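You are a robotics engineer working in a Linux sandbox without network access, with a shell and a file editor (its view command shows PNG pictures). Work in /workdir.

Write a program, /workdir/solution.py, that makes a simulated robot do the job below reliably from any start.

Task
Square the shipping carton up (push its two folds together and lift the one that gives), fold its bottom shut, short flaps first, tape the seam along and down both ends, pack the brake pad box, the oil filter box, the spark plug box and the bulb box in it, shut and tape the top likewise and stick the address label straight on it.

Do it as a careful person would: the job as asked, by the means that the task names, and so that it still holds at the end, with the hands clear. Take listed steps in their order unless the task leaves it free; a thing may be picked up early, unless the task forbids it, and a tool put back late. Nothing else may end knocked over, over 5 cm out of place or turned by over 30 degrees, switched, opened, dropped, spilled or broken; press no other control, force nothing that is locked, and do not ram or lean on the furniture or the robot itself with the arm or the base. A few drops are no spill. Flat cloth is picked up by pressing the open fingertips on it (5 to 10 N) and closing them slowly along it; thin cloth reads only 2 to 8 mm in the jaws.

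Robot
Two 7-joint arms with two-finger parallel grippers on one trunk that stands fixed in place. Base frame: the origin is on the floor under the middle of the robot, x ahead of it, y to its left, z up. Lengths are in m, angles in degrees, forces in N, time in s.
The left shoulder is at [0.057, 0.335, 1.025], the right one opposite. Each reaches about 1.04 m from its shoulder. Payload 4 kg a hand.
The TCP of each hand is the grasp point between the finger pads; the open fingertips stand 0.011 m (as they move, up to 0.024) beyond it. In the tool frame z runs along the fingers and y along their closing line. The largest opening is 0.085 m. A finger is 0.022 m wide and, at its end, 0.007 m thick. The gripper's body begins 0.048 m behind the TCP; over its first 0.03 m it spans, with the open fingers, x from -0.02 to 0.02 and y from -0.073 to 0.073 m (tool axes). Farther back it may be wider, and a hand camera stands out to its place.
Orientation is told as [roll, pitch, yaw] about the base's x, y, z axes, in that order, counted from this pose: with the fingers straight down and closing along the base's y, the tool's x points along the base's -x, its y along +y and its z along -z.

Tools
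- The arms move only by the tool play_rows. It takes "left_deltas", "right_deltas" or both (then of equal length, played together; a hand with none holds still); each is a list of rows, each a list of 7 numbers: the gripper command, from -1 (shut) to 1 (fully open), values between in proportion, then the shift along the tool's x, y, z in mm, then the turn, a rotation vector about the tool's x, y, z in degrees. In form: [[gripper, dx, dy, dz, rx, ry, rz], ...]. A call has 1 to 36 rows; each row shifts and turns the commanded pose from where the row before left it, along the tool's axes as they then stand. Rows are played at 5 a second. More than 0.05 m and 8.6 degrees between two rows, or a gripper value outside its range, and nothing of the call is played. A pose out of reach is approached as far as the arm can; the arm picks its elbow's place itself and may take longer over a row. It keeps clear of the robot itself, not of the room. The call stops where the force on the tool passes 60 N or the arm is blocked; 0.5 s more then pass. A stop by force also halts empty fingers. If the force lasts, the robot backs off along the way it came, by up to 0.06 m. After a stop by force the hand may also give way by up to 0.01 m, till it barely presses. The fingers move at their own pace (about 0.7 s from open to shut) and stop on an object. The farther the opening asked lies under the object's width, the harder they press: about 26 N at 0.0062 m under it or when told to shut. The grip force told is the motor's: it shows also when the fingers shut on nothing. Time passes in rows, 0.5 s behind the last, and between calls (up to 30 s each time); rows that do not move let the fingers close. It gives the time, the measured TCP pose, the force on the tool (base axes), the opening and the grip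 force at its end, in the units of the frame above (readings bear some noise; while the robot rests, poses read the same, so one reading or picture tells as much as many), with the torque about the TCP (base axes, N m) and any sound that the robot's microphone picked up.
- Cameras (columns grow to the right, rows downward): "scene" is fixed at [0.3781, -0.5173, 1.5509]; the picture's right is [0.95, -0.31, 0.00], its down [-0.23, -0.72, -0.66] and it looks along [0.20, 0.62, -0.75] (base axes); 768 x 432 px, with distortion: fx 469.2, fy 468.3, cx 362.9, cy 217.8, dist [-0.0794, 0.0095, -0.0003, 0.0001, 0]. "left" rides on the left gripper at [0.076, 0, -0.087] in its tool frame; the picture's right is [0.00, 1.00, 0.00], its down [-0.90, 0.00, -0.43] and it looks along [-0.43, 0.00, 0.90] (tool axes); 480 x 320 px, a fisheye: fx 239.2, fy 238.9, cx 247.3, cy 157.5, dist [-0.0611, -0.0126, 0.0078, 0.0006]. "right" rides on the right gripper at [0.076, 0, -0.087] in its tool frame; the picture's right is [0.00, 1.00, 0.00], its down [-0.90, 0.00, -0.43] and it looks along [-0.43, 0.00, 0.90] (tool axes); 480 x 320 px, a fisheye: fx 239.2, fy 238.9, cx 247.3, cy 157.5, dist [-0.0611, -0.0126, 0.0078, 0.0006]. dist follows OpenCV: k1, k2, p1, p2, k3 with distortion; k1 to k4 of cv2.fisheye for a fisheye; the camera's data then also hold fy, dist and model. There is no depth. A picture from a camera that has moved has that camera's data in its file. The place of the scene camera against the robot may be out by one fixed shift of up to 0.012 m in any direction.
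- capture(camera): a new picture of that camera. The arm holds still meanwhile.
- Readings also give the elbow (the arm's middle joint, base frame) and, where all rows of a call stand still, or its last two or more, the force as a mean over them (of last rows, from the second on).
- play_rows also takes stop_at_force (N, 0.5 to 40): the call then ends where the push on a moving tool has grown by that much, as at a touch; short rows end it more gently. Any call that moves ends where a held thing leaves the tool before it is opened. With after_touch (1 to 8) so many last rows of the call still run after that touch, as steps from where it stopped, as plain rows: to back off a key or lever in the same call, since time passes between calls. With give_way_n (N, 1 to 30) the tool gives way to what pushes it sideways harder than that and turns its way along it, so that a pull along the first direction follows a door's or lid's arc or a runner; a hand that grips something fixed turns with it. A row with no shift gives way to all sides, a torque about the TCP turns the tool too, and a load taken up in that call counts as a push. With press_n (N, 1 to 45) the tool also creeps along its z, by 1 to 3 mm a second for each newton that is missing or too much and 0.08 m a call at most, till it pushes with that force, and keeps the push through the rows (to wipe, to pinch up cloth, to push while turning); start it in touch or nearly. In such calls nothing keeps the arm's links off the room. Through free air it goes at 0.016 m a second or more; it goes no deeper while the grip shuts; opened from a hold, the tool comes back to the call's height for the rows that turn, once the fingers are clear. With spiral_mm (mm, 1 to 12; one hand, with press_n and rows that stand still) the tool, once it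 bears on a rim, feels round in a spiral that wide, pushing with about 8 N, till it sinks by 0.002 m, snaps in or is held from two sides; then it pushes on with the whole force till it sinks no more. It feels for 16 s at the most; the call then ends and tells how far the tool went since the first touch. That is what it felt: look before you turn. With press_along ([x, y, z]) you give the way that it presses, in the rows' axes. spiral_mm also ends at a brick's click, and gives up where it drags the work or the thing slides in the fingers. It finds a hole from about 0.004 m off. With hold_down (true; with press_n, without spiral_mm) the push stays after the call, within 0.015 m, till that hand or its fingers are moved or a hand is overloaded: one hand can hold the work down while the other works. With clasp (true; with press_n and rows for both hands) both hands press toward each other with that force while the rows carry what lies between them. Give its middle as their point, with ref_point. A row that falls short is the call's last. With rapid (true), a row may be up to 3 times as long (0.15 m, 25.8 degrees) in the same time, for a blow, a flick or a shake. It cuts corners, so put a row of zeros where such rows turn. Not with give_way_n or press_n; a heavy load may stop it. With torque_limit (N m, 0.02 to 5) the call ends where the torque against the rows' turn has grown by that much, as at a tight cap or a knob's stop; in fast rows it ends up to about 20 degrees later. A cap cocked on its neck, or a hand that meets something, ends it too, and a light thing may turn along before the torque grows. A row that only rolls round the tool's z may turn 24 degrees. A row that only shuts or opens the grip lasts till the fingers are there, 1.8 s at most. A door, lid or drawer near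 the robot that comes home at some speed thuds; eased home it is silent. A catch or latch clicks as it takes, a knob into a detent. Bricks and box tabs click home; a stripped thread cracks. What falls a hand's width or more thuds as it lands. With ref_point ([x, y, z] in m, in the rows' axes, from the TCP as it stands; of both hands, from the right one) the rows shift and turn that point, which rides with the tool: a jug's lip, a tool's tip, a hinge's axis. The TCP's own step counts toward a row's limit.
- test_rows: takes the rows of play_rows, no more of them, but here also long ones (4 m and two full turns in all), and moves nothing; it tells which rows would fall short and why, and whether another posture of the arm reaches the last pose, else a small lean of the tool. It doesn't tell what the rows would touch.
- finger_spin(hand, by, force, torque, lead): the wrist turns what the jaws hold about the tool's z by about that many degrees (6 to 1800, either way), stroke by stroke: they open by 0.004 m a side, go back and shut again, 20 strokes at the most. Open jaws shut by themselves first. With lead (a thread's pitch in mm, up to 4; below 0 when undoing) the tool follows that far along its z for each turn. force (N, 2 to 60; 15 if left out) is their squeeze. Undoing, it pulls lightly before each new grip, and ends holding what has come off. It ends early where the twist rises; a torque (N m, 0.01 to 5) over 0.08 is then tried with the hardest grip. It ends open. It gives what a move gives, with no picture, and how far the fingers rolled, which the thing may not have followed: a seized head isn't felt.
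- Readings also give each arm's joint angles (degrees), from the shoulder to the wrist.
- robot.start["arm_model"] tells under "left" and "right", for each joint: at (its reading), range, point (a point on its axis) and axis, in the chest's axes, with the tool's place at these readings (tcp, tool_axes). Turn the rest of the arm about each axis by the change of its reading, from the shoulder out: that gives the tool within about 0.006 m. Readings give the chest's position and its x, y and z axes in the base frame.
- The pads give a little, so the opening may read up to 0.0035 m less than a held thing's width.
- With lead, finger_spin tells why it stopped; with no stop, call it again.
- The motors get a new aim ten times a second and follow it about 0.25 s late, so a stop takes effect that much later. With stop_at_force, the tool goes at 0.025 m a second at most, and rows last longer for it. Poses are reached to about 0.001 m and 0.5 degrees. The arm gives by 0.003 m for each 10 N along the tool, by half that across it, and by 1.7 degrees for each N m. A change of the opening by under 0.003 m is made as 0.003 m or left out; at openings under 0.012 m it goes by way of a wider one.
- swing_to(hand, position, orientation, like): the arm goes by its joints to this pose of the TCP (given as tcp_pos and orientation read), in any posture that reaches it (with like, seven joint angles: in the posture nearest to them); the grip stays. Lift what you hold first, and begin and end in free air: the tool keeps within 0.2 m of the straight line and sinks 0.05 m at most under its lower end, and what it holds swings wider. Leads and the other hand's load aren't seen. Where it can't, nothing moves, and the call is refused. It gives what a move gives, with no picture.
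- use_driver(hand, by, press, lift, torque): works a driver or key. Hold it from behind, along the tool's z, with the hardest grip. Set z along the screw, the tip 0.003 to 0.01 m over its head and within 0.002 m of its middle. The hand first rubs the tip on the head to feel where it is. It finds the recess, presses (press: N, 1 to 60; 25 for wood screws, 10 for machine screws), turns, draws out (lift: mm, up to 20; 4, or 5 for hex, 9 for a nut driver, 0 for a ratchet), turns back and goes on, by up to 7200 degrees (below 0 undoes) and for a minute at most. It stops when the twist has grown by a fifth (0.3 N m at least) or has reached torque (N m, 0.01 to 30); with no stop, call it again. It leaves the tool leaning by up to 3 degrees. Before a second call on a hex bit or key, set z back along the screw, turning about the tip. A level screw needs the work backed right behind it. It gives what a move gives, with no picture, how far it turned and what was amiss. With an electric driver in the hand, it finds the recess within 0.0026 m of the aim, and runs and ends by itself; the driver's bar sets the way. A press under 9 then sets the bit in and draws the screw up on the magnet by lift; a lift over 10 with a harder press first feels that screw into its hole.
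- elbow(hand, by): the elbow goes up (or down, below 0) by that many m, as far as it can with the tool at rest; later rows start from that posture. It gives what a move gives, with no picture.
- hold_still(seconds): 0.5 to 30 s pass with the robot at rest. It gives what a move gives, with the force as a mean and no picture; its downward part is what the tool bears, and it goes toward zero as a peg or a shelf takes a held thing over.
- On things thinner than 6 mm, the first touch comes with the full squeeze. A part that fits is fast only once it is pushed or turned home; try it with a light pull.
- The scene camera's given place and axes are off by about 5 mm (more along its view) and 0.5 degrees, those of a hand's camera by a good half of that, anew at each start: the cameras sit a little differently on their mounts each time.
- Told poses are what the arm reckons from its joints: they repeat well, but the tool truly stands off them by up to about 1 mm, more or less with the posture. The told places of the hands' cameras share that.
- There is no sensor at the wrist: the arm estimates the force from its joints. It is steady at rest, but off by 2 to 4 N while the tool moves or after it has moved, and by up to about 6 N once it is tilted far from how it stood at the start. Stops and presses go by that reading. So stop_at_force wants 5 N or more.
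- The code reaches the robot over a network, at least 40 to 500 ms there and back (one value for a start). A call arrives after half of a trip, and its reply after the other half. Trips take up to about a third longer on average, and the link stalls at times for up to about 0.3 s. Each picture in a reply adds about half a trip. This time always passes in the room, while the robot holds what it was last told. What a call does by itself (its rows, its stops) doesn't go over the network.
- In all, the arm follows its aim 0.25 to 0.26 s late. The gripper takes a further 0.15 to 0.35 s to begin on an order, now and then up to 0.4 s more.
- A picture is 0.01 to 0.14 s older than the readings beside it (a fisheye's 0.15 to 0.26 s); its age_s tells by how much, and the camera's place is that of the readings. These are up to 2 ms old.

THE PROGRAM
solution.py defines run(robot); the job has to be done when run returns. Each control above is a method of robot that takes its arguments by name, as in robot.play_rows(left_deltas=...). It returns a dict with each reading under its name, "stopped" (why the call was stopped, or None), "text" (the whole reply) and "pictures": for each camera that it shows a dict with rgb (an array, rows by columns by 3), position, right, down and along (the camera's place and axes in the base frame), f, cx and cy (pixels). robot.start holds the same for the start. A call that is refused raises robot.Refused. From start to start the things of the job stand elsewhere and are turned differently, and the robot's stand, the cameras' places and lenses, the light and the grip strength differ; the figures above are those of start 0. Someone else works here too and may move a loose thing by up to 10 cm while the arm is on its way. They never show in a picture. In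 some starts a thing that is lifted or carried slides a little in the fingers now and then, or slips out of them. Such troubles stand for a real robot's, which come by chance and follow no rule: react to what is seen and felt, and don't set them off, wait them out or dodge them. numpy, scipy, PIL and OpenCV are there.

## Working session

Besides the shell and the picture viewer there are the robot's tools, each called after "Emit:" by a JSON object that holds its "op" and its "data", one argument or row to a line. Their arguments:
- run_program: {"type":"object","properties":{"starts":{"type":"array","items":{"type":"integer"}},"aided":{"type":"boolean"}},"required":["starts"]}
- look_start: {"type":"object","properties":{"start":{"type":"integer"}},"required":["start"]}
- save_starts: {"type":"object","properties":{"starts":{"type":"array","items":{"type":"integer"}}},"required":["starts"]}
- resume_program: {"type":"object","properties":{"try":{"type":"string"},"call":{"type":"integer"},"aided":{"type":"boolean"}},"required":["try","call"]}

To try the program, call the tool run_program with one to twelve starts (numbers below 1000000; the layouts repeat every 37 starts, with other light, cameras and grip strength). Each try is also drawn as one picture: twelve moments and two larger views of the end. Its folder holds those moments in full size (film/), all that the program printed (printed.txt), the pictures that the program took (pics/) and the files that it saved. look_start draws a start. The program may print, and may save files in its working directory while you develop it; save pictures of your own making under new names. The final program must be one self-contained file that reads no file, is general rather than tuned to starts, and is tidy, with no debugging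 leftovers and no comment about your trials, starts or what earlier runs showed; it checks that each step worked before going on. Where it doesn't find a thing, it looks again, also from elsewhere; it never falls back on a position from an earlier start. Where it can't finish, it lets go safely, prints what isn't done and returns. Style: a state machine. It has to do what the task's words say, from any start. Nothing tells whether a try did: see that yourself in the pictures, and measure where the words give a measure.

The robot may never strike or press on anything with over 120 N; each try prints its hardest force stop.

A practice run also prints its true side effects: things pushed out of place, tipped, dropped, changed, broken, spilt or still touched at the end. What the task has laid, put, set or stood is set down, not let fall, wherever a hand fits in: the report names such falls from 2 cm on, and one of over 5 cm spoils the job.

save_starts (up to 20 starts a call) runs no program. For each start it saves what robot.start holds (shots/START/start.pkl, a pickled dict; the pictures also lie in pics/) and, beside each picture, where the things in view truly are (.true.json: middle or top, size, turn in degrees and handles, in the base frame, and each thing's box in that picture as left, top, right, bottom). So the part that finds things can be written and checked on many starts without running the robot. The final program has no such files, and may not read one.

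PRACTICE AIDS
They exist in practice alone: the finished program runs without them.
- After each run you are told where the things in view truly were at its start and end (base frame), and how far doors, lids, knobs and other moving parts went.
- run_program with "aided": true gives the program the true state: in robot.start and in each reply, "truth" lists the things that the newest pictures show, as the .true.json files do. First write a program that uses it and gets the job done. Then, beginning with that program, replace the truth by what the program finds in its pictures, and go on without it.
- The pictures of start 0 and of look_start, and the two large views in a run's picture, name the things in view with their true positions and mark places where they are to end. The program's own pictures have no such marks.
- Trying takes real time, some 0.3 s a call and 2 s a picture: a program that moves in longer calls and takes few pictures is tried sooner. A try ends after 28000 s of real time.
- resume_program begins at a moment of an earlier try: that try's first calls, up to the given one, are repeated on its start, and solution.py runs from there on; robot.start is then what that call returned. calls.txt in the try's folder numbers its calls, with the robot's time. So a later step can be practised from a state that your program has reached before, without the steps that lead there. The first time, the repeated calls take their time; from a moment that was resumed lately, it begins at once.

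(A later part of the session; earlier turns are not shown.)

```bash
cd /workdir; cat src/cam.py src/shapes.py src/fits.py src/eyes.py
```

```text
# ---------------------------------------------------------------- seeing

HUES = {'brown': (32, 9), 'red': (4, 13), 'yellow': (49, 9), 'green': (130, 22), 'blue': (214, 20)}


def grow(mask, pixels):
    """The mask widened by so many pixels (narrowed, below 0)."""
    kernel = cv2.getStructuringElement(cv2.MORPH_ELLIPSE, (2 * abs(pixels) + 1,) * 2)
    return (cv2.dilate if pixels > 0 else cv2.erode)(mask.astype(np.uint8), kernel) > 0


def blobs(mask, gap=2):
    """The outer contours of a mask whose narrow gaps are closed."""
    closed = grow(grow(mask, gap), -gap).astype(np.uint8)
    return cv2.findContours(closed, cv2.RETR_EXTERNAL, cv2.CHAIN_APPROX_NONE)[0]


def filled(contours, shape):
    return cv2.drawContours(np.zeros(shape, np.uint8), contours, -1, 1, cv2.FILLED) > 0


def hull(mask):
    return filled([cv2.convexHull(cv2.findNonZero(mask.astype(np.uint8)))], mask.shape) if mask.any() else mask


def at_pixels(image, px, order=0):
    return map_coordinates(image, [px[..., 1], px[..., 0]], order=order, mode='nearest')


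class View:
    """A picture of a hand's fisheye camera, taken at the opening w."""

    def __init__(self, picture, grey=None, mount=np.zeros(6), w=OPEN):
        self.rgb = cv2.GaussianBlur(np.asarray(picture['rgb'], np.float32), (0, 0), 0.7) + 1
        self.told = Pose(picture['position'], axes(picture['along'], vec(*picture['right'])))
        self.f, self.c = vec(picture['f'], picture['fy']), vec(picture['cx'], picture['cy'])
        self.dist = vec(*picture['dist'])
        self.mount = mount
        self.grey = self.table_colour() if grey is None else grey
        balanced = (self.rgb / self.grey).astype(np.float32)
        self.hue, self.saturation, self.value = cv2.split(cv2.cvtColor(balanced, cv2.COLOR_RGB2HSV))
        u, v = np.meshgrid(*((np.arange(n) - c) / f for n, c, f in zip(self.hue.shape[::-1], self.c, self.f)))
        aside = abs(u) + 0.02 - 3.53 * w
        fingers = (v > 0.07 + 0.82 * w) & (aside > 0) & (aside < 0.12 + v + 2 * (OPEN - w) * v) | (v > 0.53)
        self.clear = ~fingers & (np.hypot(u, v) < 0.98)
        self.clear[[0, 1, -2, -1]] = self.clear[:, [0, 1, -2, -1]] = False

    def table_colour(self):
        """The table's grey as this camera shows it; it sets white balance and brightness."""
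        spots = np.stack(np.meshgrid(np.linspace(0.5, 0.8, 30), np.linspace(-0.4, 0.45, 80), TABLE), -1)
        px = self.project(spots.reshape(-1, 3))
        rgb = np.stack([at_pixels(plane, px) for plane in cv2.split(self.rgb)], -1)
        rgb = rgb[(rgb.min(1) > 0.5 * np.median(rgb)) & (rgb.max(1) < 1.45 * rgb.min(1))]
        return np.median(rgb / rgb.mean(1, keepdims=True), 0) * np.median(rgb)

    def camera(self, mount=None):
        """The camera's pose, corrected by how it sits on its mount (shift and rotation vector)."""
        mount = self.mount if mount is None else mount
        return self.told @ Pose(mount[:3], cv2.Rodrigues(mount[3:])[0])

    def project(self, points, mount=None):
        q = self.camera(mount).inv() @ points
        r = np.maximum(np.hypot(q[..., 0], q[..., 1]), 1e-9)
        angle = np.arctan2(r, q[..., 2])
        bent = angle * np.polyval([*self.dist[::-1], 1], np.minimum(angle, 1.3) ** 2)
        return q[..., :2] * (bent / r)[..., None] * self.f + self.c

    def on_level(self, px, z):
        """The points at height z that these pixels show."""
        K = np.array([[self.f[0], 0, self.c[0]], [0, self.f[1], self.c[1]], [0, 0, 1]])
        xy = cv2.fisheye.undistortPoints(np.array(px, float).reshape(-1, 1, 2), K, self.dist).reshape(-1, 2)
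        camera = self.camera()
        rays = np.c_[xy, np.ones(len(xy))] @ camera.R.T
        return camera.p + rays * ((z - camera.p[2]) / np.minimum(rays[:, 2:], -1e-3))

    def coloured(self, colour):
        """The pixels of this colour, out to where its strength has fallen by half."""
        if colour == 'white':
            brightest = cv2.dilate(self.value, np.ones((5, 5)))
            darkest = cv2.erode(self.value, np.ones((5, 5)))
            edge = np.minimum((brightest + darkest) / 2, 0.85 * brightest)
            return (self.saturation < 0.17) & (brightest > 1.4) & (self.value > edge)
        hue, width = HUES[colour]
        chroma = self.saturation * self.value * (abs(wrap(self.hue - hue)) < width)
        strong = (chroma > 0.2) & (self.saturation > 0.16)
        shaded = (chroma > 0.06) & (self.saturation > 0.2) & grow(grow(strong, -1), 10)
        return (strong | shaded) & (chroma > 0.5 * cv2.dilate(chroma, np.ones((5, 5))))

    def pale(self, largest):
        """Print and glare: bright spots of weak colour, up to that many pixels each."""
        mask = (self.value > 1.3) & (self.saturation < 0.4) & ~grow(grow(self.coloured('brown'), -6), 9)
        _, labels, stats, _ = cv2.connectedComponentsWithStats(mask.astype(np.uint8))
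        return mask & (stats[:, cv2.CC_STAT_AREA] < largest)[labels]

    def around(self, mask, point, reach):
        """The larger blobs of the mask that lie round a point."""
        found = [blob for blob in blobs(mask) if cv2.contourArea(blob) > 40
                 and np.linalg.norm(self.on_level(blob.mean(0), point[2])[0] - point) < reach]
        least = 0.15 * max(map(cv2.contourArea, found), default=0)
        return filled([blob for blob in found if cv2.contourArea(blob) > least], mask.shape)

    def within(self, point, reach):
        """The pixels that show a level disc round a point."""
        rim = self.project([point + reach * vec(cosd(a), sind(a), 0) for a in range(0, 360, 10)])
        return filled([np.round(rim).astype(np.int32)], self.hue.shape)

    def patch(self, colour, point, reach):
        return Patch(self, self.around(self.coloured(colour), point, reach))


class Patch:
    """The pixels of a view that are taken to show one thing."""

    def __init__(self, view, mask):
        self.view, self.mask = view, mask
        inside, outside = (cv2.distanceTransform(m.astype(np.uint8), cv2.DIST_L2, 5) for m in (mask, ~mask))
        self.distance = np.clip(np.where(self.mask, 0.5 - inside, outside - 0.5), -99, 99)

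    def drawn(self, px, zoom=1):
        """The pixels that faces with these borders cover."""
        canvas = np.zeros(np.multiply(self.mask.shape, zoom), np.uint8)
        for face in np.round(px * zoom * 8).astype(np.int32):
            cv2.fillPoly(canvas, [face], 1, shift=3)
        return canvas > 0

    def on_outline(self, px):
        """Which points of the faces' borders lie on the visible outline of the whole."""
        canvas = self.drawn(px, 2)
        inner = grow(filled(blobs(canvas, 4), canvas.shape), -1)
        return ~at_pixels(inner, 2 * px) & at_pixels(self.view.clear, px)

    def overlap(self, px):
        """How much of the patch and of these faces is common to both."""
        drawn = self.drawn(px)
        return (drawn & self.mask & self.view.clear).sum() / max(1, ((drawn | self.mask) & self.view.clear).sum())

    def astray(self, faces, play):
        """The share of the patch that lies more than play off these faces; 1 if they should show and do not."""
        drawn, seen = self.drawn(self.view.project(borders(faces))), self.mask & self.view.clear
        if seen.sum() < 0.3 * (drawn & self.view.clear).sum() - 150:
            return 1.0
        distance = np.linalg.norm(faces - self.view.told.p, axis=-1).min()
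        return (seen & ~grow(drawn, int(play * self.view.f[0] / distance) + 1)).sum() / (seen.sum() + 300)

    def offset(self, px, z):
        """The level shift that brings the middle of these faces onto the patch's middle."""
        masks = [m & self.view.clear for m in (self.mask, self.drawn(px))]
        if not all(m.any() for m in masks):
            return np.zeros(2)
        seen, drawn = self.view.on_level([np.argwhere(m).mean(0)[::-1] for m in masks], z)
        return (seen - drawn)[:2]


def borders(faces, n=8):
    """Points along the borders of four-cornered faces."""
    f = np.arange(n)[:, None] / n
    return (faces[:, :, None] * (1 - f) + np.roll(faces, -1, 1)[:, :, None] * f).reshape(len(faces), -1, 3)


def fit_outline(patches, pixels, guess, spread, scales=(8, 2, 1)):
    """Fits a model's outline to the patches' outlines.

    pixels(x) gives the model's borders in each patch's view, spread how far x may stray from the guess.
    Returns x and the share of the outline that matches.
    """
    def misses(u):
        return np.concatenate([at_pixels(patch.distance, px[chosen], 1)
                               for patch, px, chosen in zip(patches, pixels(guess + u * spread), outlines)])

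    def cost(u):
        miss = misses(u)
        return np.r_[np.sign(miss) * scale * np.sqrt(np.log1p((miss / scale) ** 2)), u]

    def slopes(u):
        here = cost(u)
        return np.column_stack([(cost(u + step) - here) / 0.004 for step in 0.004 * np.eye(len(u))])

    u = np.zeros(len(guess))
    for scale in scales:
        outlines = [patch.on_outline(px) for patch, px in zip(patches, pixels(guess + u * spread))]
        if sum(chosen.sum() for chosen in outlines) < 20:
            return guess, 0.0
        u = least_squares(cost, u, slopes, max_nfev=12, ftol=1e-3).x
    return guess + u * spread, np.mean(abs(misses(u)) < 2)


def locate(patches, shape, near, yaws, joints=((),), play=()):
    """Finds a thing that stands level at the height of the pose near.

    shape(*angles) gives its faces; joints lists the likely angles, from which they may stray by play.
    Returns its pose, its angles and how well it matches, from 0 to 1.
    """
    def pixels(x):
        points = level(x[0], x[1], near.p[2], x[2]) @ borders(shape(*x[3:]))
        return [patch.view.project(points) for patch in patches]

    def centred(x):
        for _ in range(2):
            x[:2] += np.mean([patch.offset(px, near.p[2]) for patch, px in zip(patches, pixels(x))], 0)
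        return x

    def overlap(x):
        return np.mean([patch.overlap(px) for patch, px in zip(patches, pixels(x))])

    guesses = [np.r_[near.p[:2], near.yaw, angles] for angles in joints]
    guesses += [centred(np.r_[near.p[:2], near.yaw + yaw, angles]) for yaw in yaws for angles in joints]
    fits = [fit_outline(patches, pixels, guess, np.r_[0.05, 0.05, 20, play])
            for guess in sorted(guesses, key=overlap, reverse=True)[:3]]
    x, match = max(((x, share * overlap(x)) for x, share in fits), key=lambda fit: fit[1])
    return level(x[0], x[1], near.p[2], x[2]), x[3:], match


# ---------------------------------------------------------------- the things' shapes, as four-cornered faces

def prism(ring, shift):
    """The faces of a convex prism over a ring of points."""
    ring = np.array(ring, float)
    after = np.roll(ring, -1, 0)
    base = np.stack([ring[:-1], ring[1:], ring[-2::-1], ring[:0:-1]], 1)[:len(ring) // 2 - 1]
    return np.concatenate([np.stack([ring, after, after + shift, ring + shift], 1), base, base + shift])


def cuboid(size, middle=np.zeros(3)):
    return prism(middle + np.array([[1, 1, -1], [-1, 1, -1], [-1, -1, -1], [1, -1, -1]]) * size / 2, size[2] * Z)


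def carton_shape(upper=(0, 0, 0, 0), lower=0, shear=90):
    """The carton with its flaps folded in by these angles; upper goes -x, -y, +x, +y."""
    across, along = (HALF_WIDTH - BOARD) * vec(sind(shear), -cosd(shear), 0), (HALF_LENGTH - BOARD) * Y
    corners = [along - across, -along - across, across - along, across + along]
    faces = []
    for a, b, hinge, angle in zip(corners, corners[1:] + corners[:1], (LONG_HINGE, SHORT_HINGE) * 2, upper):
        run = unit(b - a)
        out = np.cross(run, Z)
        panels = [(-hinge * Z, Z, 2 * hinge, 0)]
        panels += [(hinge * end, cosd(fold) * end - sind(fold) * out, FLAP, 0.002)
                   for end, fold in ((Z, angle), (-Z, lower))]
        for root, rise, height, inset in panels:
            foot = np.array([a + inset * run, b - inset * run]) + root + BOARD / 2 * out
            middle = np.concatenate([foot, foot[::-1] + height * rise])
            faces += [middle + side * BOARD / 2 * np.cross(run, rise) for side in (1, -1)]
    return np.array(faces)


def lying_shape(shear):
    """The carton on its long wall; the frame lies on the table under its middle."""
    return Pose((BOARD + (HALF_WIDTH - BOARD) * sind(shear)) * Z, turn(Y, -90)) @ carton_shape(shear=shear)


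def flat_shape():
    return lying_shape(2)


def handle_shape():
    return cuboid((0.132, HANDLE, 0.030), vec(-0.2287, 0.0335, 0))


def gun_shape():
    """The tape gun's red parts, hub and handle; its frame lies in the roller, x away from the handle."""
    hub = [[-0.1045 + 0.0357 * cosd(a), 0.06 + 0.0357 * sind(a), 0.0256] for a in range(0, 360, 20)]
    return np.concatenate([prism(hub, 0.002 * Z), handle_shape()])


def label_shape():
    return cuboid((*LABEL, 0))[-1:]


def table_edge(views):
    """The x at which the dark floor gives way to the table."""
    xs = np.arange(0.33, 0.6, 0.002)
    spots = np.stack(np.meshgrid(xs, np.linspace(-0.35, 0.42, 60), TABLE, indexing='ij'), -1)[:, :, 0]
    grey = [np.where(view.clear & (view.saturation < 0.2), view.value, np.nan) for view in views]
    values = np.hstack([at_pixels(image, view.project(spots)) for image, view in zip(grey, views)])
    return xs[2 + np.argmax(np.nan_to_num(values[4:] - values[:-4]).sum(1))]


def fit_flat(views, near):
    return locate([view.patch('brown', near.p, 0.2) for view in views], flat_shape, near, range(-30, 31, 15))


def fit_lying(views, near):
    patches = [view.patch('brown', near.p + 0.05 * Z, 0.18) for view in views]
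    return locate(patches, lying_shape, near, (-15, 0, 15), [[2], [25], [50], [70], [90]], [10])


def fit_standing(views, near):
    """Also gives the angles of the upper flaps."""
    lower = 90 if near.p[2] < middle_height(90) else 0
    flaps = [(0, 0, 0, 0), (0, 45, 0, 45), (0, 90, 50, 90), (50, 90, 0, 90), (50, 90, 50, 90), (90, 90, 90, 90)]
    return locate([view.patch('brown', near.p, 0.16) for view in views], lambda *upper: carton_shape(upper, lower),
                  near, (-20, 0, 20), flaps, [6] * 4)


def gun_patch(view, near):
    return view.patch('red', near @ vec(-0.17, 0.04, 0), 0.22)


def fit_gun(views, near):
    """Also tells whether the gun lies on its face, so that only its handle shows red."""
    patches = [gun_patch(view, near) for view in views]
    fits = [locate(patches, shape, near, range(-84, 85, 12)) for shape in (gun_shape, handle_shape)]
    on_face = bool(fits[1][2] > fits[0][2])
    return fits[on_face][0], on_face, fits[on_face][2]


def fit_gun_grip(view, hand):
    """The hand's pose on the gun, which may have drooped or slid between the pads, and how well it matches."""
    def grip(x):
        return GUN_GRIP.turned(Y, -x[3]) + vec(x[0], 0, x[2])

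    def pixels(x):
        return [view.project(hand @ (grip(x) + x[1] * Y).inv() @ borders(gun_shape()))]

    red, chroma = view.coloured('red'), view.saturation * view.value
    red &= chroma > 0.55 * np.median(np.r_[chroma[red], 0])
    patch = Patch(view, filled([blob for blob in blobs(grow(grow(red, -2), 2)) if len(blob) > 150], red.shape))
    guesses = [vec(x, 0, z, droop) for x in (-0.03, -0.015, 0) for z in (0, 0.012, 0.026) for droop in range(-15, 16, 3)]
    guess = max(guesses, key=lambda x: patch.overlap(pixels(x)[0]) - 5 * x[2])
    x = fit_outline([patch], pixels, guess, vec(0.02, 0.003, 0.001, 10), (20, 8, 3))[0]
    return grip(x), patch.overlap(pixels(x)[0])


def taped_spots(view, carton, side):
    """For spots on half of the seam and down one end: whether they are redder than the board beside them."""
    line = [(0, side * y, LID) for y in np.arange(0.005, 0.1, 0.015)]
    line += [(0, side * HALF_LENGTH, LID - z) for z in (0.012, 0.03, 0.047)]
    redness = np.log(cv2.blur(view.rgb[..., 0] / view.rgb[..., 2], (5, 5)))
    across = at_pixels(redness, view.project(carton @ (vec(*line)[:, None] + np.outer([-0.012, 0.012, -0.05, 0.05], X))))
    return across[:, :2].max(1) - across[:, 2:].max(1) > 0.2


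def label_patch(view, near):
    return Patch(view, view.around(view.coloured('white') & view.within(near.p, 0.105), near.p, 0.08))


def fit_label(views, near):
    for _ in range(2):
        near, _, match = locate([label_patch(view, near) for view in views], label_shape, near, range(-45, 46, 15))
    return near, (), match


def box_patch(view, colour, near):
    """A box's colour, together with the print and glare on it."""
    mask = view.around(view.coloured(colour), near.p, 0.2)
    if mask.any():
        middle = view.on_level(np.argwhere(mask).mean(0)[::-1], near.p[2])[0]
        whole = mask | view.pale(view.within(middle, 0.045).sum())
        labels = cv2.connectedComponents(grow(whole, 1).astype(np.uint8))[1]
        mask = whole & np.isin(labels, labels[mask]) & view.within(middle, 0.075)
    return Patch(view, hull(mask))


def fit_box(name, views, near):
    """Also gives the box's size as it lies, for it may have tipped onto its side."""
    colour, (length, width, height) = BOXES[name]
    patches = [box_patch(view, colour, near) for view in views]
    fits = []
    for size, likelihood in (((length, width, height), 1), ((length, height, width), 0.93)):
        pose, _, match = locate(patches, lambda: cuboid(size), near.at_height(TABLE + size[2] / 2), range(0, 180, 15))
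        fits.append((pose, size, match * likelihood))
    return max(fits, key=lambda fit: fit[2])


class Eyes:
    """Finds the things of the job with the two hands' cameras."""

    def __init__(self, robot, arms):
        self.robot, self.arms = robot, arms
        self.grey, self.mount = {}, {hand: np.zeros(6) for hand in SIDE}

    def view(self, hand):
        picture = self.robot.capture(camera=hand)['pictures'][hand]
        return View(picture, self.grey[hand], self.mount[hand], self.arms.pose(hand).w)

    def views(self, **poses):
        self.arms.reach(wait=0.4, **poses)
        return [self.view(hand) for hand in poses]

    def find(self, what, near, stations, fit):
        """Looks from stations(near) until fit(views, near) is sure of the thing, from elsewhere if it is not."""
        offsets = [vec(0, 0, 0), vec(-0.06, 0, 0.06), vec(0.02, 0, 0.03)]
        for _ in range(4):
            views = self.views(**{hand: station + offsets[0] for hand, station in stations(near).items()})
            pose, form, match = fit(views, near)
            if match < 0.5:
                offsets = offsets[1:] + offsets[:1]
            elif np.linalg.norm(pose.p - near.p) < 0.04:
                return pose, form
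            else:
                near = pose
        raise Trouble(f'the {what} is not to be seen')

    def survey(self):
        """The table's near edge, and the poses of carton, tape gun, label and boxes."""
        first = [View(self.robot.start['pictures'][hand]) for hand in SIDE]
        self.grey = {hand: view.grey for hand, view in zip(SIDE, first)}
        edge = table_edge(first)
        flat = level(edge + 0.16, fit_flat(first, level(edge + 0.16, 0, TABLE))[0].p[1], TABLE)
        second, turned = (self.views(**{hand: surveying(side, flat.p, quarter) for hand, side in SIDE.items()})
                          for quarter in (False, True))
        carton = self.calibrate(fit_flat(second, flat)[0], first, second, turned)
        gun = fit_gun(second[1:], flat + vec(0.21, -0.38, GUN_HEIGHT - TABLE))[0]
        label = fit_label(second[:1], flat + vec(0.17, 0.3, FEEDER[2]))[0]
        boxes = {name: fit_box(name, [second[0], turned[0]], flat + vec(-0.04, 0.33, 0))[:2] for name in BOXES}
        return edge, carton, gun, label, boxes

    def calibrate(self, flat, *pairs):
        """Works out how the cameras sit on their mounts from pairs of views of the flat carton."""
        patches = [view.patch('brown', flat.p, 0.15) for pair in pairs for view in pair]
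        points = borders(flat_shape(), 16)

        def pixels(x):
            mounts = list(x[3:].reshape(2, 6)) * len(pairs)
            return [patch.view.project(level(x[0], x[1], TABLE, x[2]) @ points, mount)
                    for patch, mount in zip(patches, mounts)]

        spread = np.r_[0.02, 0.02, 5, ([0.0015] * 3 + [0.0025] * 3) * 2]
        x, share = fit_outline(patches, pixels, np.r_[flat.p[:2], flat.yaw, np.zeros(12)], spread)
        if share < 0.8:
            return flat
        self.mount = dict(zip(SIDE, x[3:].reshape(2, 6)))
        for pair in pairs:
            for hand, view in zip(SIDE, pair):
                view.mount = self.mount[hand]
        return level(x[0], x[1], TABLE, x[2])

    def carton(self, near, fit):
        return self.find('carton', near, lambda pose: {hand: viewing(side, pose.at_height(max(pose.p[2], 0.79)).p)
                                                       for hand, side in SIDE.items()}, fit)

    def gun(self, near):
        def stations(pose):
            middle = pose @ vec(-0.19, 0.04, 0)
            return {'right': looking(middle + 0.29 * Z, middle)}
        return self.find('tape gun', near, stations, fit_gun)

    def gun_grip(self):
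        for _ in range(2):
            grip, match = fit_gun_grip(self.view('right'), self.arms.pose('right'))
            if match > 0.6:
                return grip
        raise Trouble('the tape gun sits badly in the hand')

    def box(self, name, near):
        return self.find(name, near, lambda pose: {'left': looking(pose.p + vec(0.02, -0.03, 0.31), pose.p)},
                         lambda views, pose: fit_box(name, views, pose))

    def label(self, near):
        return self.find('label', near, lambda pose: {'left': looking(pose.p + 0.24 * Z, pose.p)}, fit_label)[0]

    def taped(self, carton):
        """Whether tape covers all of the seam and runs down both ends."""
        views = self.views(**{hand: carton @ facing_end(side) for hand, side in SIDE.items()})
        return all(taped_spots(view, carton, side).all() for view, side in zip(views, SIDE.values()))

    def expect(self, what, patch, faces, play=0.005):
        """The last look before a touch."""
        if patch.astray(faces, play) > 0.04:
            raise Trouble(f'the {what} is not where it was')
```

```bash
cd /workdir; cat src/job.py
```

```text
# ---------------------------------------------------------------- the job

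class Job:
    """The states of the job. Each returns the next state, or raises Trouble and is then begun anew."""

    def __init__(self, robot):
        self.arms = Arms(robot)
        self.eyes = Eyes(robot, self.arms)
        self.edge = self.lane = self.carton = self.gun = self.gun_home = self.label = self.held = None
        self.boxes, self.packed = {}, []
        self.upright = False

    # ------------------------------------------------------------ helpers

    @staticmethod
    def paths(frame, pose, values):
        """Both hands' paths through pose(side, value), given in the frame."""
        return {hand: [frame @ pose(side, value) for value in values] for hand, side in SIDE.items()}

    def come_down(self, height, **paths):
        """Brings the hands to the start of their paths from a safe height."""
        self.arms.reach(**{hand: [path[0].at_height(max(height, path[0].p[2])), *path] for hand, path in paths.items()})
        self.arms.move(speed=0.12, wait=0.2, **{hand: path[0] for hand, path in paths.items()})

    def go_up(self, height, *hands):
        self.arms.move(**{hand: self.arms.aim[hand].at_height(max(height, self.arms.aim[hand].p[2]))
                          for hand in hands or SIDE})

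    def blocks(self, but=None):
        """The things on the left of the table, as (pose, size)."""
        return [(self.label + -0.003 * Z, (*LABEL, 0.01)), (self.label.at_height(TABLE + FEEDER[2] / 2), FEEDER),
                *(box for name, box in self.boxes.items() if name != but)]

    def look(self):
        """Finds the standing carton; returns the angles of its upper flaps."""
        self.carton, flaps = self.eyes.carton(self.carton, fit_standing)
        return flaps

    def roll(self, start, end, camera, tilts, lift):
        """Clasps the end walls and rolls the carton about its length."""
        begin = self.carton.at_height(0)
        goal = level(self.edge + 0.11, self.lane, 0)

        def pose(side, share, gap, rise):
            roll, (x, y, _) = start + share * (end - start), begin.p + share * (goal.p - begin.p)
            hand = clasping(side, roll + camera, np.interp(share, [0, 1], tilts), gap) + turn(Y, roll) @ (0.008 * Z)
            return level(x, y, middle_height(roll) + rise, (1 - share) * begin.yaw) @ hand

        def paths(*stations):
            return {hand: [pose(side, *station) for station in stations] for hand, side in SIDE.items()}

        carried = [(share, -0.006, lift) for share in np.linspace(0, 1, abs(end - start) // 6)]
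        self.come_down(1.04, **paths((0, 0.02, 0), *carried))
        self.arms.move(**paths((0, -0.006, 0)), speed=0.03)
        self.arms.move(**paths(*carried), speed=0.1)
        self.arms.move(**paths((1, -0.006, 0), (1, 0.02, 0)), speed=0.04)
        self.carton = goal.at_height(middle_height(end))
        self.go_up(1.04)

    def place(self, depth, y, yaw):
        """Sees to it that the carton stands so far from the table's edge, lifting it by its end walls."""
        def paths(*stations):
            return {hand: [steering(carton, side, gap) for carton, gap in stations] for hand, side in SIDE.items()}

        for _ in range(4):
            flaps = self.look()
            start, goal = self.carton, level(self.edge + depth, y, self.carton.p[2], yaw)
            if steps(start, goal, 0.012, 3) == 1:
                return flaps
            carried = [(carton + 0.006 * Z, -0.007) for carton in [start, *between(start, goal, 8)]]
            self.come_down(start.p[2] + 0.16, **paths((start, 0.022), *carried))
            self.arms.move(**paths((start, -0.007)), speed=0.03)
            self.arms.move(**paths(*carried, (goal, -0.007)), speed=0.07)
            self.arms.move(**paths((goal, 0.022)), speed=0.04)
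            self.carton = goal
            self.go_up(goal.p[2] + 0.16)
        raise Trouble('the carton does not go where it is put')

    def hold_lid(self, pose):
        self.arms.move(speed=0.07, left=[self.arms.aim['left'] + 0.036 * Z,
                                         *(self.carton @ pose(z) for z in (0.022, -0.014))])

    def lead_gun(self, grip, stations, speed):
        self.arms.move(right=[self.carton @ gun_at(*station) @ grip for station in stations], speed=speed)

    def lay_tape(self, grip, stations, normal):
        """Runs the roller over one face. At each station it makes up for how the gun has moved in the fingers."""
        def hand(station, deeper):
            return self.carton @ (gun_on(*station, normal) + -deeper * normal) @ grip

        self.arms.move(right=hand(stations[0], 0), speed=0.035)
        for here, there in zip(stations, stations[1:]):
            seen, lifted = by_roller(self.eyes.gun_grip()), []
            if np.linalg.norm(seen.p - grip.p) > 0.009:
                lifted.append(hand(here, -0.012))
                grip = seen
                lifted.append(hand(here, -0.012))
            roller = (self.carton.inv() @ self.arms.pose('right') @ grip.inv()).p
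            play = np.clip(ROLLER - normal @ (roller - gun_at(*here).p), -0.003, 0.016)
            self.arms.move(right=[*lifted, hand(here, play), hand(there, play)], speed=0.04)
        return grip

    def grasp_gun(self, grip, way):
        self.come_down(0.9, right=[(grip + 0.06 * Z).jaws(0.06), grip, *way])
        self.eyes.expect('tape gun', gun_patch(self.eyes.view('right'), self.gun), self.gun @ gun_shape())
        self.arms.move(right=grip.jaws(0.06), speed=0.06)
        self.arms.grasp('right', 'tape gun', 0, HANDLE)

    def lift_gun(self):
        """Picks the gun up. One that has fallen on its face is first hung by its tail and turned over."""
        self.gun, on_face = self.eyes.gun(self.gun)
        if on_face:
            way = [*(self.gun @ by_tail(slope, 0) for slope in range(10, 61, 10)),
                   *(self.gun_home @ by_tail(60, roll) + 0.06 * Z for roll in (0, 90, 180)),
                   *(self.gun_home @ by_tail(slope, 180) for slope in range(60, -1, -10))]
            self.grasp_gun(self.gun @ by_tail(0, 0), way)
            self.arms.move(right=way, speed=0.08)
            self.let_go_of_gun()
            raise Trouble('the tape gun had fallen on its face')
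        grip = self.gun @ GUN_GRIP
        self.grasp_gun(grip, [grip + 0.28 * Z])
        self.arms.move(right=grip + 0.05 * Z, speed=0.05)
        self.arms.move(right=grip + 0.28 * Z, speed=0.15)

    def set_gun_down(self):
        self.come_down(GUN_HEIGHT + 0.28, right=[self.gun_home @ GUN_GRIP + 0.1 * Z, self.gun_home @ GUN_GRIP])
        grip = self.gun_home @ self.eyes.gun_grip()
        self.arms.move(right=grip + 0.03 * Z, speed=0.08)
        self.arms.move(right=grip, touch=15)
        self.let_go_of_gun()

    def let_go_of_gun(self):
        self.arms.release('right', 0.06)
        self.gun = self.gun_home
        self.go_up(1.0, 'right')

    # ------------------------------------------------------------ states

    def survey(self):
        self.edge, self.carton, self.gun, self.label, self.boxes = self.eyes.survey()
        self.gun_home = self.gun
        right = (self.gun @ gun_shape())[..., 1].max() + 0.017
        self.lane = (rightmost(self.blocks()) + right) / 2
        self.arms.kin['left'].elbow_room = max(0.33, *(pose.p[1] - 0.02 for pose, _ in self.boxes.values()))
        return self.lay_out

    def lay_out(self):
        """Slides the flat carton to where both folds have room for a hand."""
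        flat, (shear,) = self.eyes.carton(self.carton, fit_lying)
        self.carton = flat
        if shear > 15:
            return self.stand
        blocks = self.blocks() + [(self.gun @ part, size) for part, size in GUN_PARTS]
        hands = [on_fold(side, 2, 0.02) for side in SIDE.values()]
        points = np.concatenate([borders(flat_shape()).reshape(-1, 3), *(hand @ hand_points(hand.w) for hand in hands)])
        ideal = vec(self.edge + 0.125, self.lane + 0.015, TABLE)

        def merit(place):
            room = min(clearance(place @ points, blocks), 0.015)
            return room + 3 * min(room - 0.004, 0) - np.linalg.norm(place.p - ideal) / 12 - abs(place.yaw) / 2000

        goal = max((level(*ideal + vec(x, y, 0), yaw) for x in (-0.04, -0.02, 0, 0.02)
                    for y in np.linspace(-0.04, 0.04, 17) for yaw in (-10, 0, 10)), key=merit)
        if merit(flat) > merit(goal) - 0.005 or steps(flat, goal, 0.004, 2) == 1:
            return self.square
        self.come_down(0.9, **self.paths(flat, on_flat, [0.04]))
        self.eyes.expect('carton', self.eyes.view('left').patch('brown', flat.p, 0.2), flat @ flat_shape())
        self.arms.move(**self.paths(flat, on_flat, [0]), speed=0.05)
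        self.arms.move(speed=0.06, spin=15, **{hand: [place @ on_flat(side, 0) for place in between(flat, goal, 3)]
                                               for hand, side in SIDE.items()})
        self.carton = goal
        self.go_up(0.85)
        return self.lay_out

    def square(self):
        """Pushes the folds together, lifts the right one and breaks the creases, so that the carton stays square."""
        arms, flat = self.arms, self.carton
        self.come_down(0.9, **{hand: [flat @ on_fold(side, 2, 0.02) + 0.055 * Z, flat @ on_fold(side, 94)]
                               for hand, side in SIDE.items()})
        view = self.eyes.view('left')
        self.eyes.expect('carton', view.patch('brown', flat.p, 0.2), flat @ flat_shape())
        arms.move(**self.paths(flat, lambda side, gap: on_fold(side, 2, gap), [0.02, 0]), speed=0.06)
        arms.move(**self.paths(flat, on_fold, np.linspace(5, 94, 29)))
        arms.move(right=[flat @ on_roof(96, 0.011, w) for w in np.linspace(0.03, 0.06, 7)], speed=0.04)
        arms.move(left=[arms.aim['left'] + vec(0, 0.02, 0.02), arms.aim['left'] + vec(0, 0.10, 0.24)])
        arms.move(right=[flat @ on_roof(shear, np.interp(shear, [100, 130], [0.011, 0.004]))
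                         for shear in np.linspace(96, 131, 12)])
        arms.pause(10)
        arms.move(right=[flat @ on_roof(shear, 0.004) for shear in np.linspace(131, 90, 12)])
        arms.move(right=[flat @ on_roof(85, -0.008), flat @ on_roof(80, -0.05)], speed=0.04)
        self.carton = flat @ Pose(-0.015 * Y)
        return self.lay_out

    def stand(self):
        """Stands the carton bottom up."""
        self.roll(90, 180, -70, (22, 3), 0.008)
        return self.fold

    def fold(self):
        """Folds the short flaps in, keeps them down with one hand and folds the long flaps over them."""
        near, _, far, _ = self.look()
        if min(near, far) > 35:
            return self.take_gun
        arms, carton = self.arms, self.carton
        above = carton.p[2] + OPEN_END + 0.05
        if max(near, far) < 25:
            self.come_down(above, **{hand: [carton @ on_short_flap(side, 0, -0.025), carton @ on_short_flap(side, 100)]
                                     for hand, side in SIDE.items()})
            arms.move(**self.paths(carton, on_short_flap, np.linspace(0, 100, 13)))
            arms.move(left=[carton @ on_both_short_flaps(w) for w in np.linspace(0.002, OPEN, 14)])
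        for hand, dip in (('right', 0.017), ('left', 0.011)):
            self.go_up(above, hand)
            path = [carton @ on_long_flap(SIDE[hand], angle) for angle in np.linspace(0, 90, 12)]
            self.come_down(above, **{hand: [carton @ on_long_flap(SIDE[hand], 0, -0.02), *path]})
            arms.move(**{hand: [*path, carton @ on_long_flap(SIDE[hand], 90, dip)]})
        arms.pause(6)
        arms.move(**self.paths(carton, on_long_flap, np.linspace(80, 30, 6)))
        self.go_up(above)
        return self.fold

    def take_gun(self):
        """Turns the carton so that the right arm can follow its seam, and picks up the tape gun."""
        self.place(0.145, self.lane, 45)
        self.lift_gun()
        return self.tape

    def tape(self):
        """Holds the long flaps shut and runs the gun up one end, along the seam and down the other end."""
        arms, carton = self.arms, self.carton
        if 'right' not in arms.holding:
            return self.take_gun
        way = [carton @ gun_at(*station) @ GUN_GRIP for station in TAPE_WAY]
        arms.reach(right=[way[0].at_height(1.17), *way])
        grip = self.eyes.gun_grip()
        if steps(grip, GUN_GRIP, 0.008, 7) > 1:
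            self.set_gun_down()
            return self.take_gun
        grip = by_roller(grip)
        press = [carton @ astride_seam(z, w) for z, w in
                 ((0.09, OPEN), (0.014, OPEN), (0.008, 0.065), (0.002, 0.045), (-0.014, 0.045))]
        arms.reach(left=[*press, carton @ beside_seam(0), carton @ behind_gun(0)])
        arms.move(left=press, speed=0.05)
        self.lead_gun(grip, TAPE_APPROACH, 0.12)
        grip = self.lay_tape(grip, FIRST_END, -Y)
        self.lead_gun(grip, FIRST_CORNER, 0.035)
        grip = self.lay_tape(grip, SEAM_START, Z)
        self.hold_lid(beside_seam)
        grip = self.lay_tape(grip, SEAM_REST, Z)
        self.hold_lid(behind_gun)
        self.lead_gun(grip, LAST_CORNER, 0.035)
        grip = self.lay_tape(grip, LAST_END, Y)
        self.lead_gun(grip, TAPE_CUT[:1], 0.06)
        arms.move(left=[carton @ behind_gun(0.02), carton @ beside_seam(0.06), carton @ beside_seam(0.15) + 0.2 * Y])
        self.lead_gun(grip, TAPE_CUT + TAPE_RETURN, 0.12)
        arms.move(right=way[0].at_height(1.17), speed=0.15)
        return self.put_gun_back

    def put_gun_back(self):
        if 'right' in self.arms.holding:
            self.set_gun_down()
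        return self.check_tape

    def check_tape(self):
        self.place(0.12, self.lane, 0)
        taped = self.eyes.taped(self.carton)
        self.go_up(self.carton.p[2] + 0.22)
        if not taped:
            return self.take_gun
        return self.take_label if self.upright else self.turn_over

    def turn_over(self):
        self.look()
        self.roll(180, 0, 15, (-25, 24), 0.025)
        self.upright = True
        return self.take_box

    def take_box(self):
        """Picks up the box that is easiest to take."""
        arms = self.arms
        if not self.boxes:
            return self.fold
        self.place(0.1, rightmost(self.boxes.values()) - HALF_LENGTH - 0.055, 0) if not self.packed else self.look()
        arms.reach(right=viewing(-1, self.carton.p) + -0.12 * Y)
        self.boxes = {name: self.eyes.box(name, pose) for name, (pose, _) in self.boxes.items()}
        walls = self.carton, 2 * vec(HALF_WIDTH, HALF_LENGTH, OPEN_END)
        grips = {name: box_grips(*box, [walls, *self.blocks(but=name)])[0] for name, box in self.boxes.items()}
        name = max(grips, key=lambda name: grips[name][0])
        (pose, size), (_, grip, self.held) = self.boxes[name], grips[name]
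        over, place = self.packing_way(name)
        aloft = Pose([min(grip.p[0], over.p[0] + 0.04), grip.back(0.08).p[1], over.p[2]], grip.R, grip.w)
        arms.reach(left=[aloft, grip.back(0.08), grip, aloft, over, place])
        arms.move(left=[grip.back(0.08), grip.back(0.05)], speed=0.12, wait=0.2)
        self.eyes.expect(name, box_patch(self.eyes.view('left'), BOXES[name][0], pose), pose @ cuboid(size), 0.003)
        if arms.move(left=grip, touch=10):
            raise Trouble(f'something is in the way of the {name}')
        arms.grasp('left', name, self.held.w, size[1])
        arms.move(left=[arms.aim['left'].back(0.08), aloft.jaws(None)], speed=0.12)
        return self.pack_box

    def inside(self, name, x, z, hand):
        """A hand over the carton's floor at the end where this box belongs, leaning away from the near wall."""
        end, room = ENDS[name], 0.012 - 0.15 * hand.w
        tilt = np.degrees((np.clip(x, -room, room) - x) / 0.11)
        return self.carton @ Pose([x, 0.048 * end, z + 2 * BOARD - LID], turn(Y, tilt) @ turn(Z, -90 * end)) @ hand

    def first_of_pair(self, name):
        return ENDS[name] not in map(ENDS.get, self.packed)

    def packing_way(self, name):
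        place = self.inside(name, 0.016 if self.first_of_pair(name) else -0.016, 0.003, self.held)
        return Pose(self.carton @ vec(0, 0.035, OPEN_END + 0.07), place.R), place

    def pack_box(self):
        """Sets the box in. The first of each pair is swept aside to make room for its mate."""
        arms, name = self.arms, self.arms.holding.get('left')
        if not name:
            return self.take_box
        (over, place), width = self.packing_way(name), self.boxes[name][1][1]
        arms.move(left=over, speed=0.15)
        arms.move(left=place + 0.055 * Z, speed=0.1)
        arms.move(left=place, touch=8)
        arms.release('left', width + 0.008)
        if self.first_of_pair(name):
            fingers = tip_at(0.014 * Z, axes(-Z, X), 0.002)
            start, stop = -width / 2, HALF_WIDTH - BOARD - width - 0.009
            arms.move(left=arms.aim['left'] + 0.055 * Z, speed=0.1)
            arms.move(left=self.inside(name, start, 0.055, fingers), wait=0.6)
            arms.move(left=[self.inside(name, x, 0, fingers) for x in [*np.linspace(start, stop, 8), 0]], speed=0.06)
        arms.move(left=[arms.aim['left'] + 0.055 * Z, over], speed=0.15)
        self.packed.append(name)
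        del self.boxes[name]
        return self.take_box

    def take_label(self):
        arms = self.arms
        self.look()
        self.label = self.eyes.label(self.label)
        end = self.label @ Pose([-LABEL[0] / 2, 0, 0.005])
        lifted = end @ pinching(12, 0) + 0.17 * Z
        self.come_down(0.95, left=[end @ pinching(20, 0.03, -0.02), end @ pinching(20, 0.03), lifted,
                                   *(self.carton @ laying_label(angle) for angle in (70, 4))])
        self.eyes.view('left')
        arms.move(left=end @ pinching(20, 0.03), speed=0.05)
        arms.grasp('left', 'label', 0, 0)
        arms.move(left=lifted, speed=0.08)
        return self.stick_label

    def stick_label(self):
        arms, carton = self.arms, self.carton
        if 'left' not in arms.holding:
            return self.take_label
        arms.reach(right=[carton @ dabbing(-0.15, 0.12), carton @ dabbing(0.07, 0)])
        arms.move(left=carton @ laying_label(45) + 0.06 * Z, speed=0.15, wait=1)
        self.eyes.view('left'), self.eyes.view('right')
        arms.move(left=[carton @ laying_label(angle) for angle in (45, 35, 25, 15, 4)], speed=0.05)
        arms.move(right=[carton @ dabbing(-0.03, 0.02), carton @ dabbing(-0.03, -0.01)], speed=0.1)
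        arms.move(left=carton @ laying_label(6))
        arms.release('left', 0.012)
        arms.move(left=arms.aim['left'] + 0.05 * Y, speed=0.03)
        arms.move(left=arms.aim['left'] + vec(0, 0.03, 0.15))
        arms.move(right=[carton @ dabbing(y, z) for y in (-0.03, 0, 0.03, 0.05, 0.072, -0.05, -0.072)
                         for z in (0.02, -0.008, -0.008, 0.02)], speed=0.08)
        self.go_up(1.0)
        return self.check_label

    def check_label(self):
        self.look()
        return None

    # ------------------------------------------------------------ when something went wrong

    def recover(self, state):
        """Takes the hands out of the work and names the state to begin again with."""
        for hand in SIDE:
            with suppress(Trouble):
                away = self.arms.aim[hand].back(0 if hand in self.arms.holding else 0.03)
                height = 1.17 if self.arms.holding.get(hand) == 'tape gun' else 1.05
                self.arms.move(speed=0.1, **{hand: [away, away.at_height(max(height, away.p[2]))]})
        return self.lay_out if state in (self.square, self.stand) else state

    def give_up(self, state):
        print(f'Not done: the job from the step "{state.__name__}" on.')

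    def work(self, state):
        visits = Counter()
        while state:
            step = state.__name__, self.upright, len(self.packed)
            visits[step] += 1
            if visits[step] > (8 if state in (self.lay_out, self.take_gun, self.tape) else 3):
                return self.give_up(state)
            try:
                state = state()
            except Trouble as trouble:
                print(f'{state.__name__}: {trouble}')
                state = self.recover(state)


def run(robot):
    job = Job(robot)
    job.work(job.survey)
```

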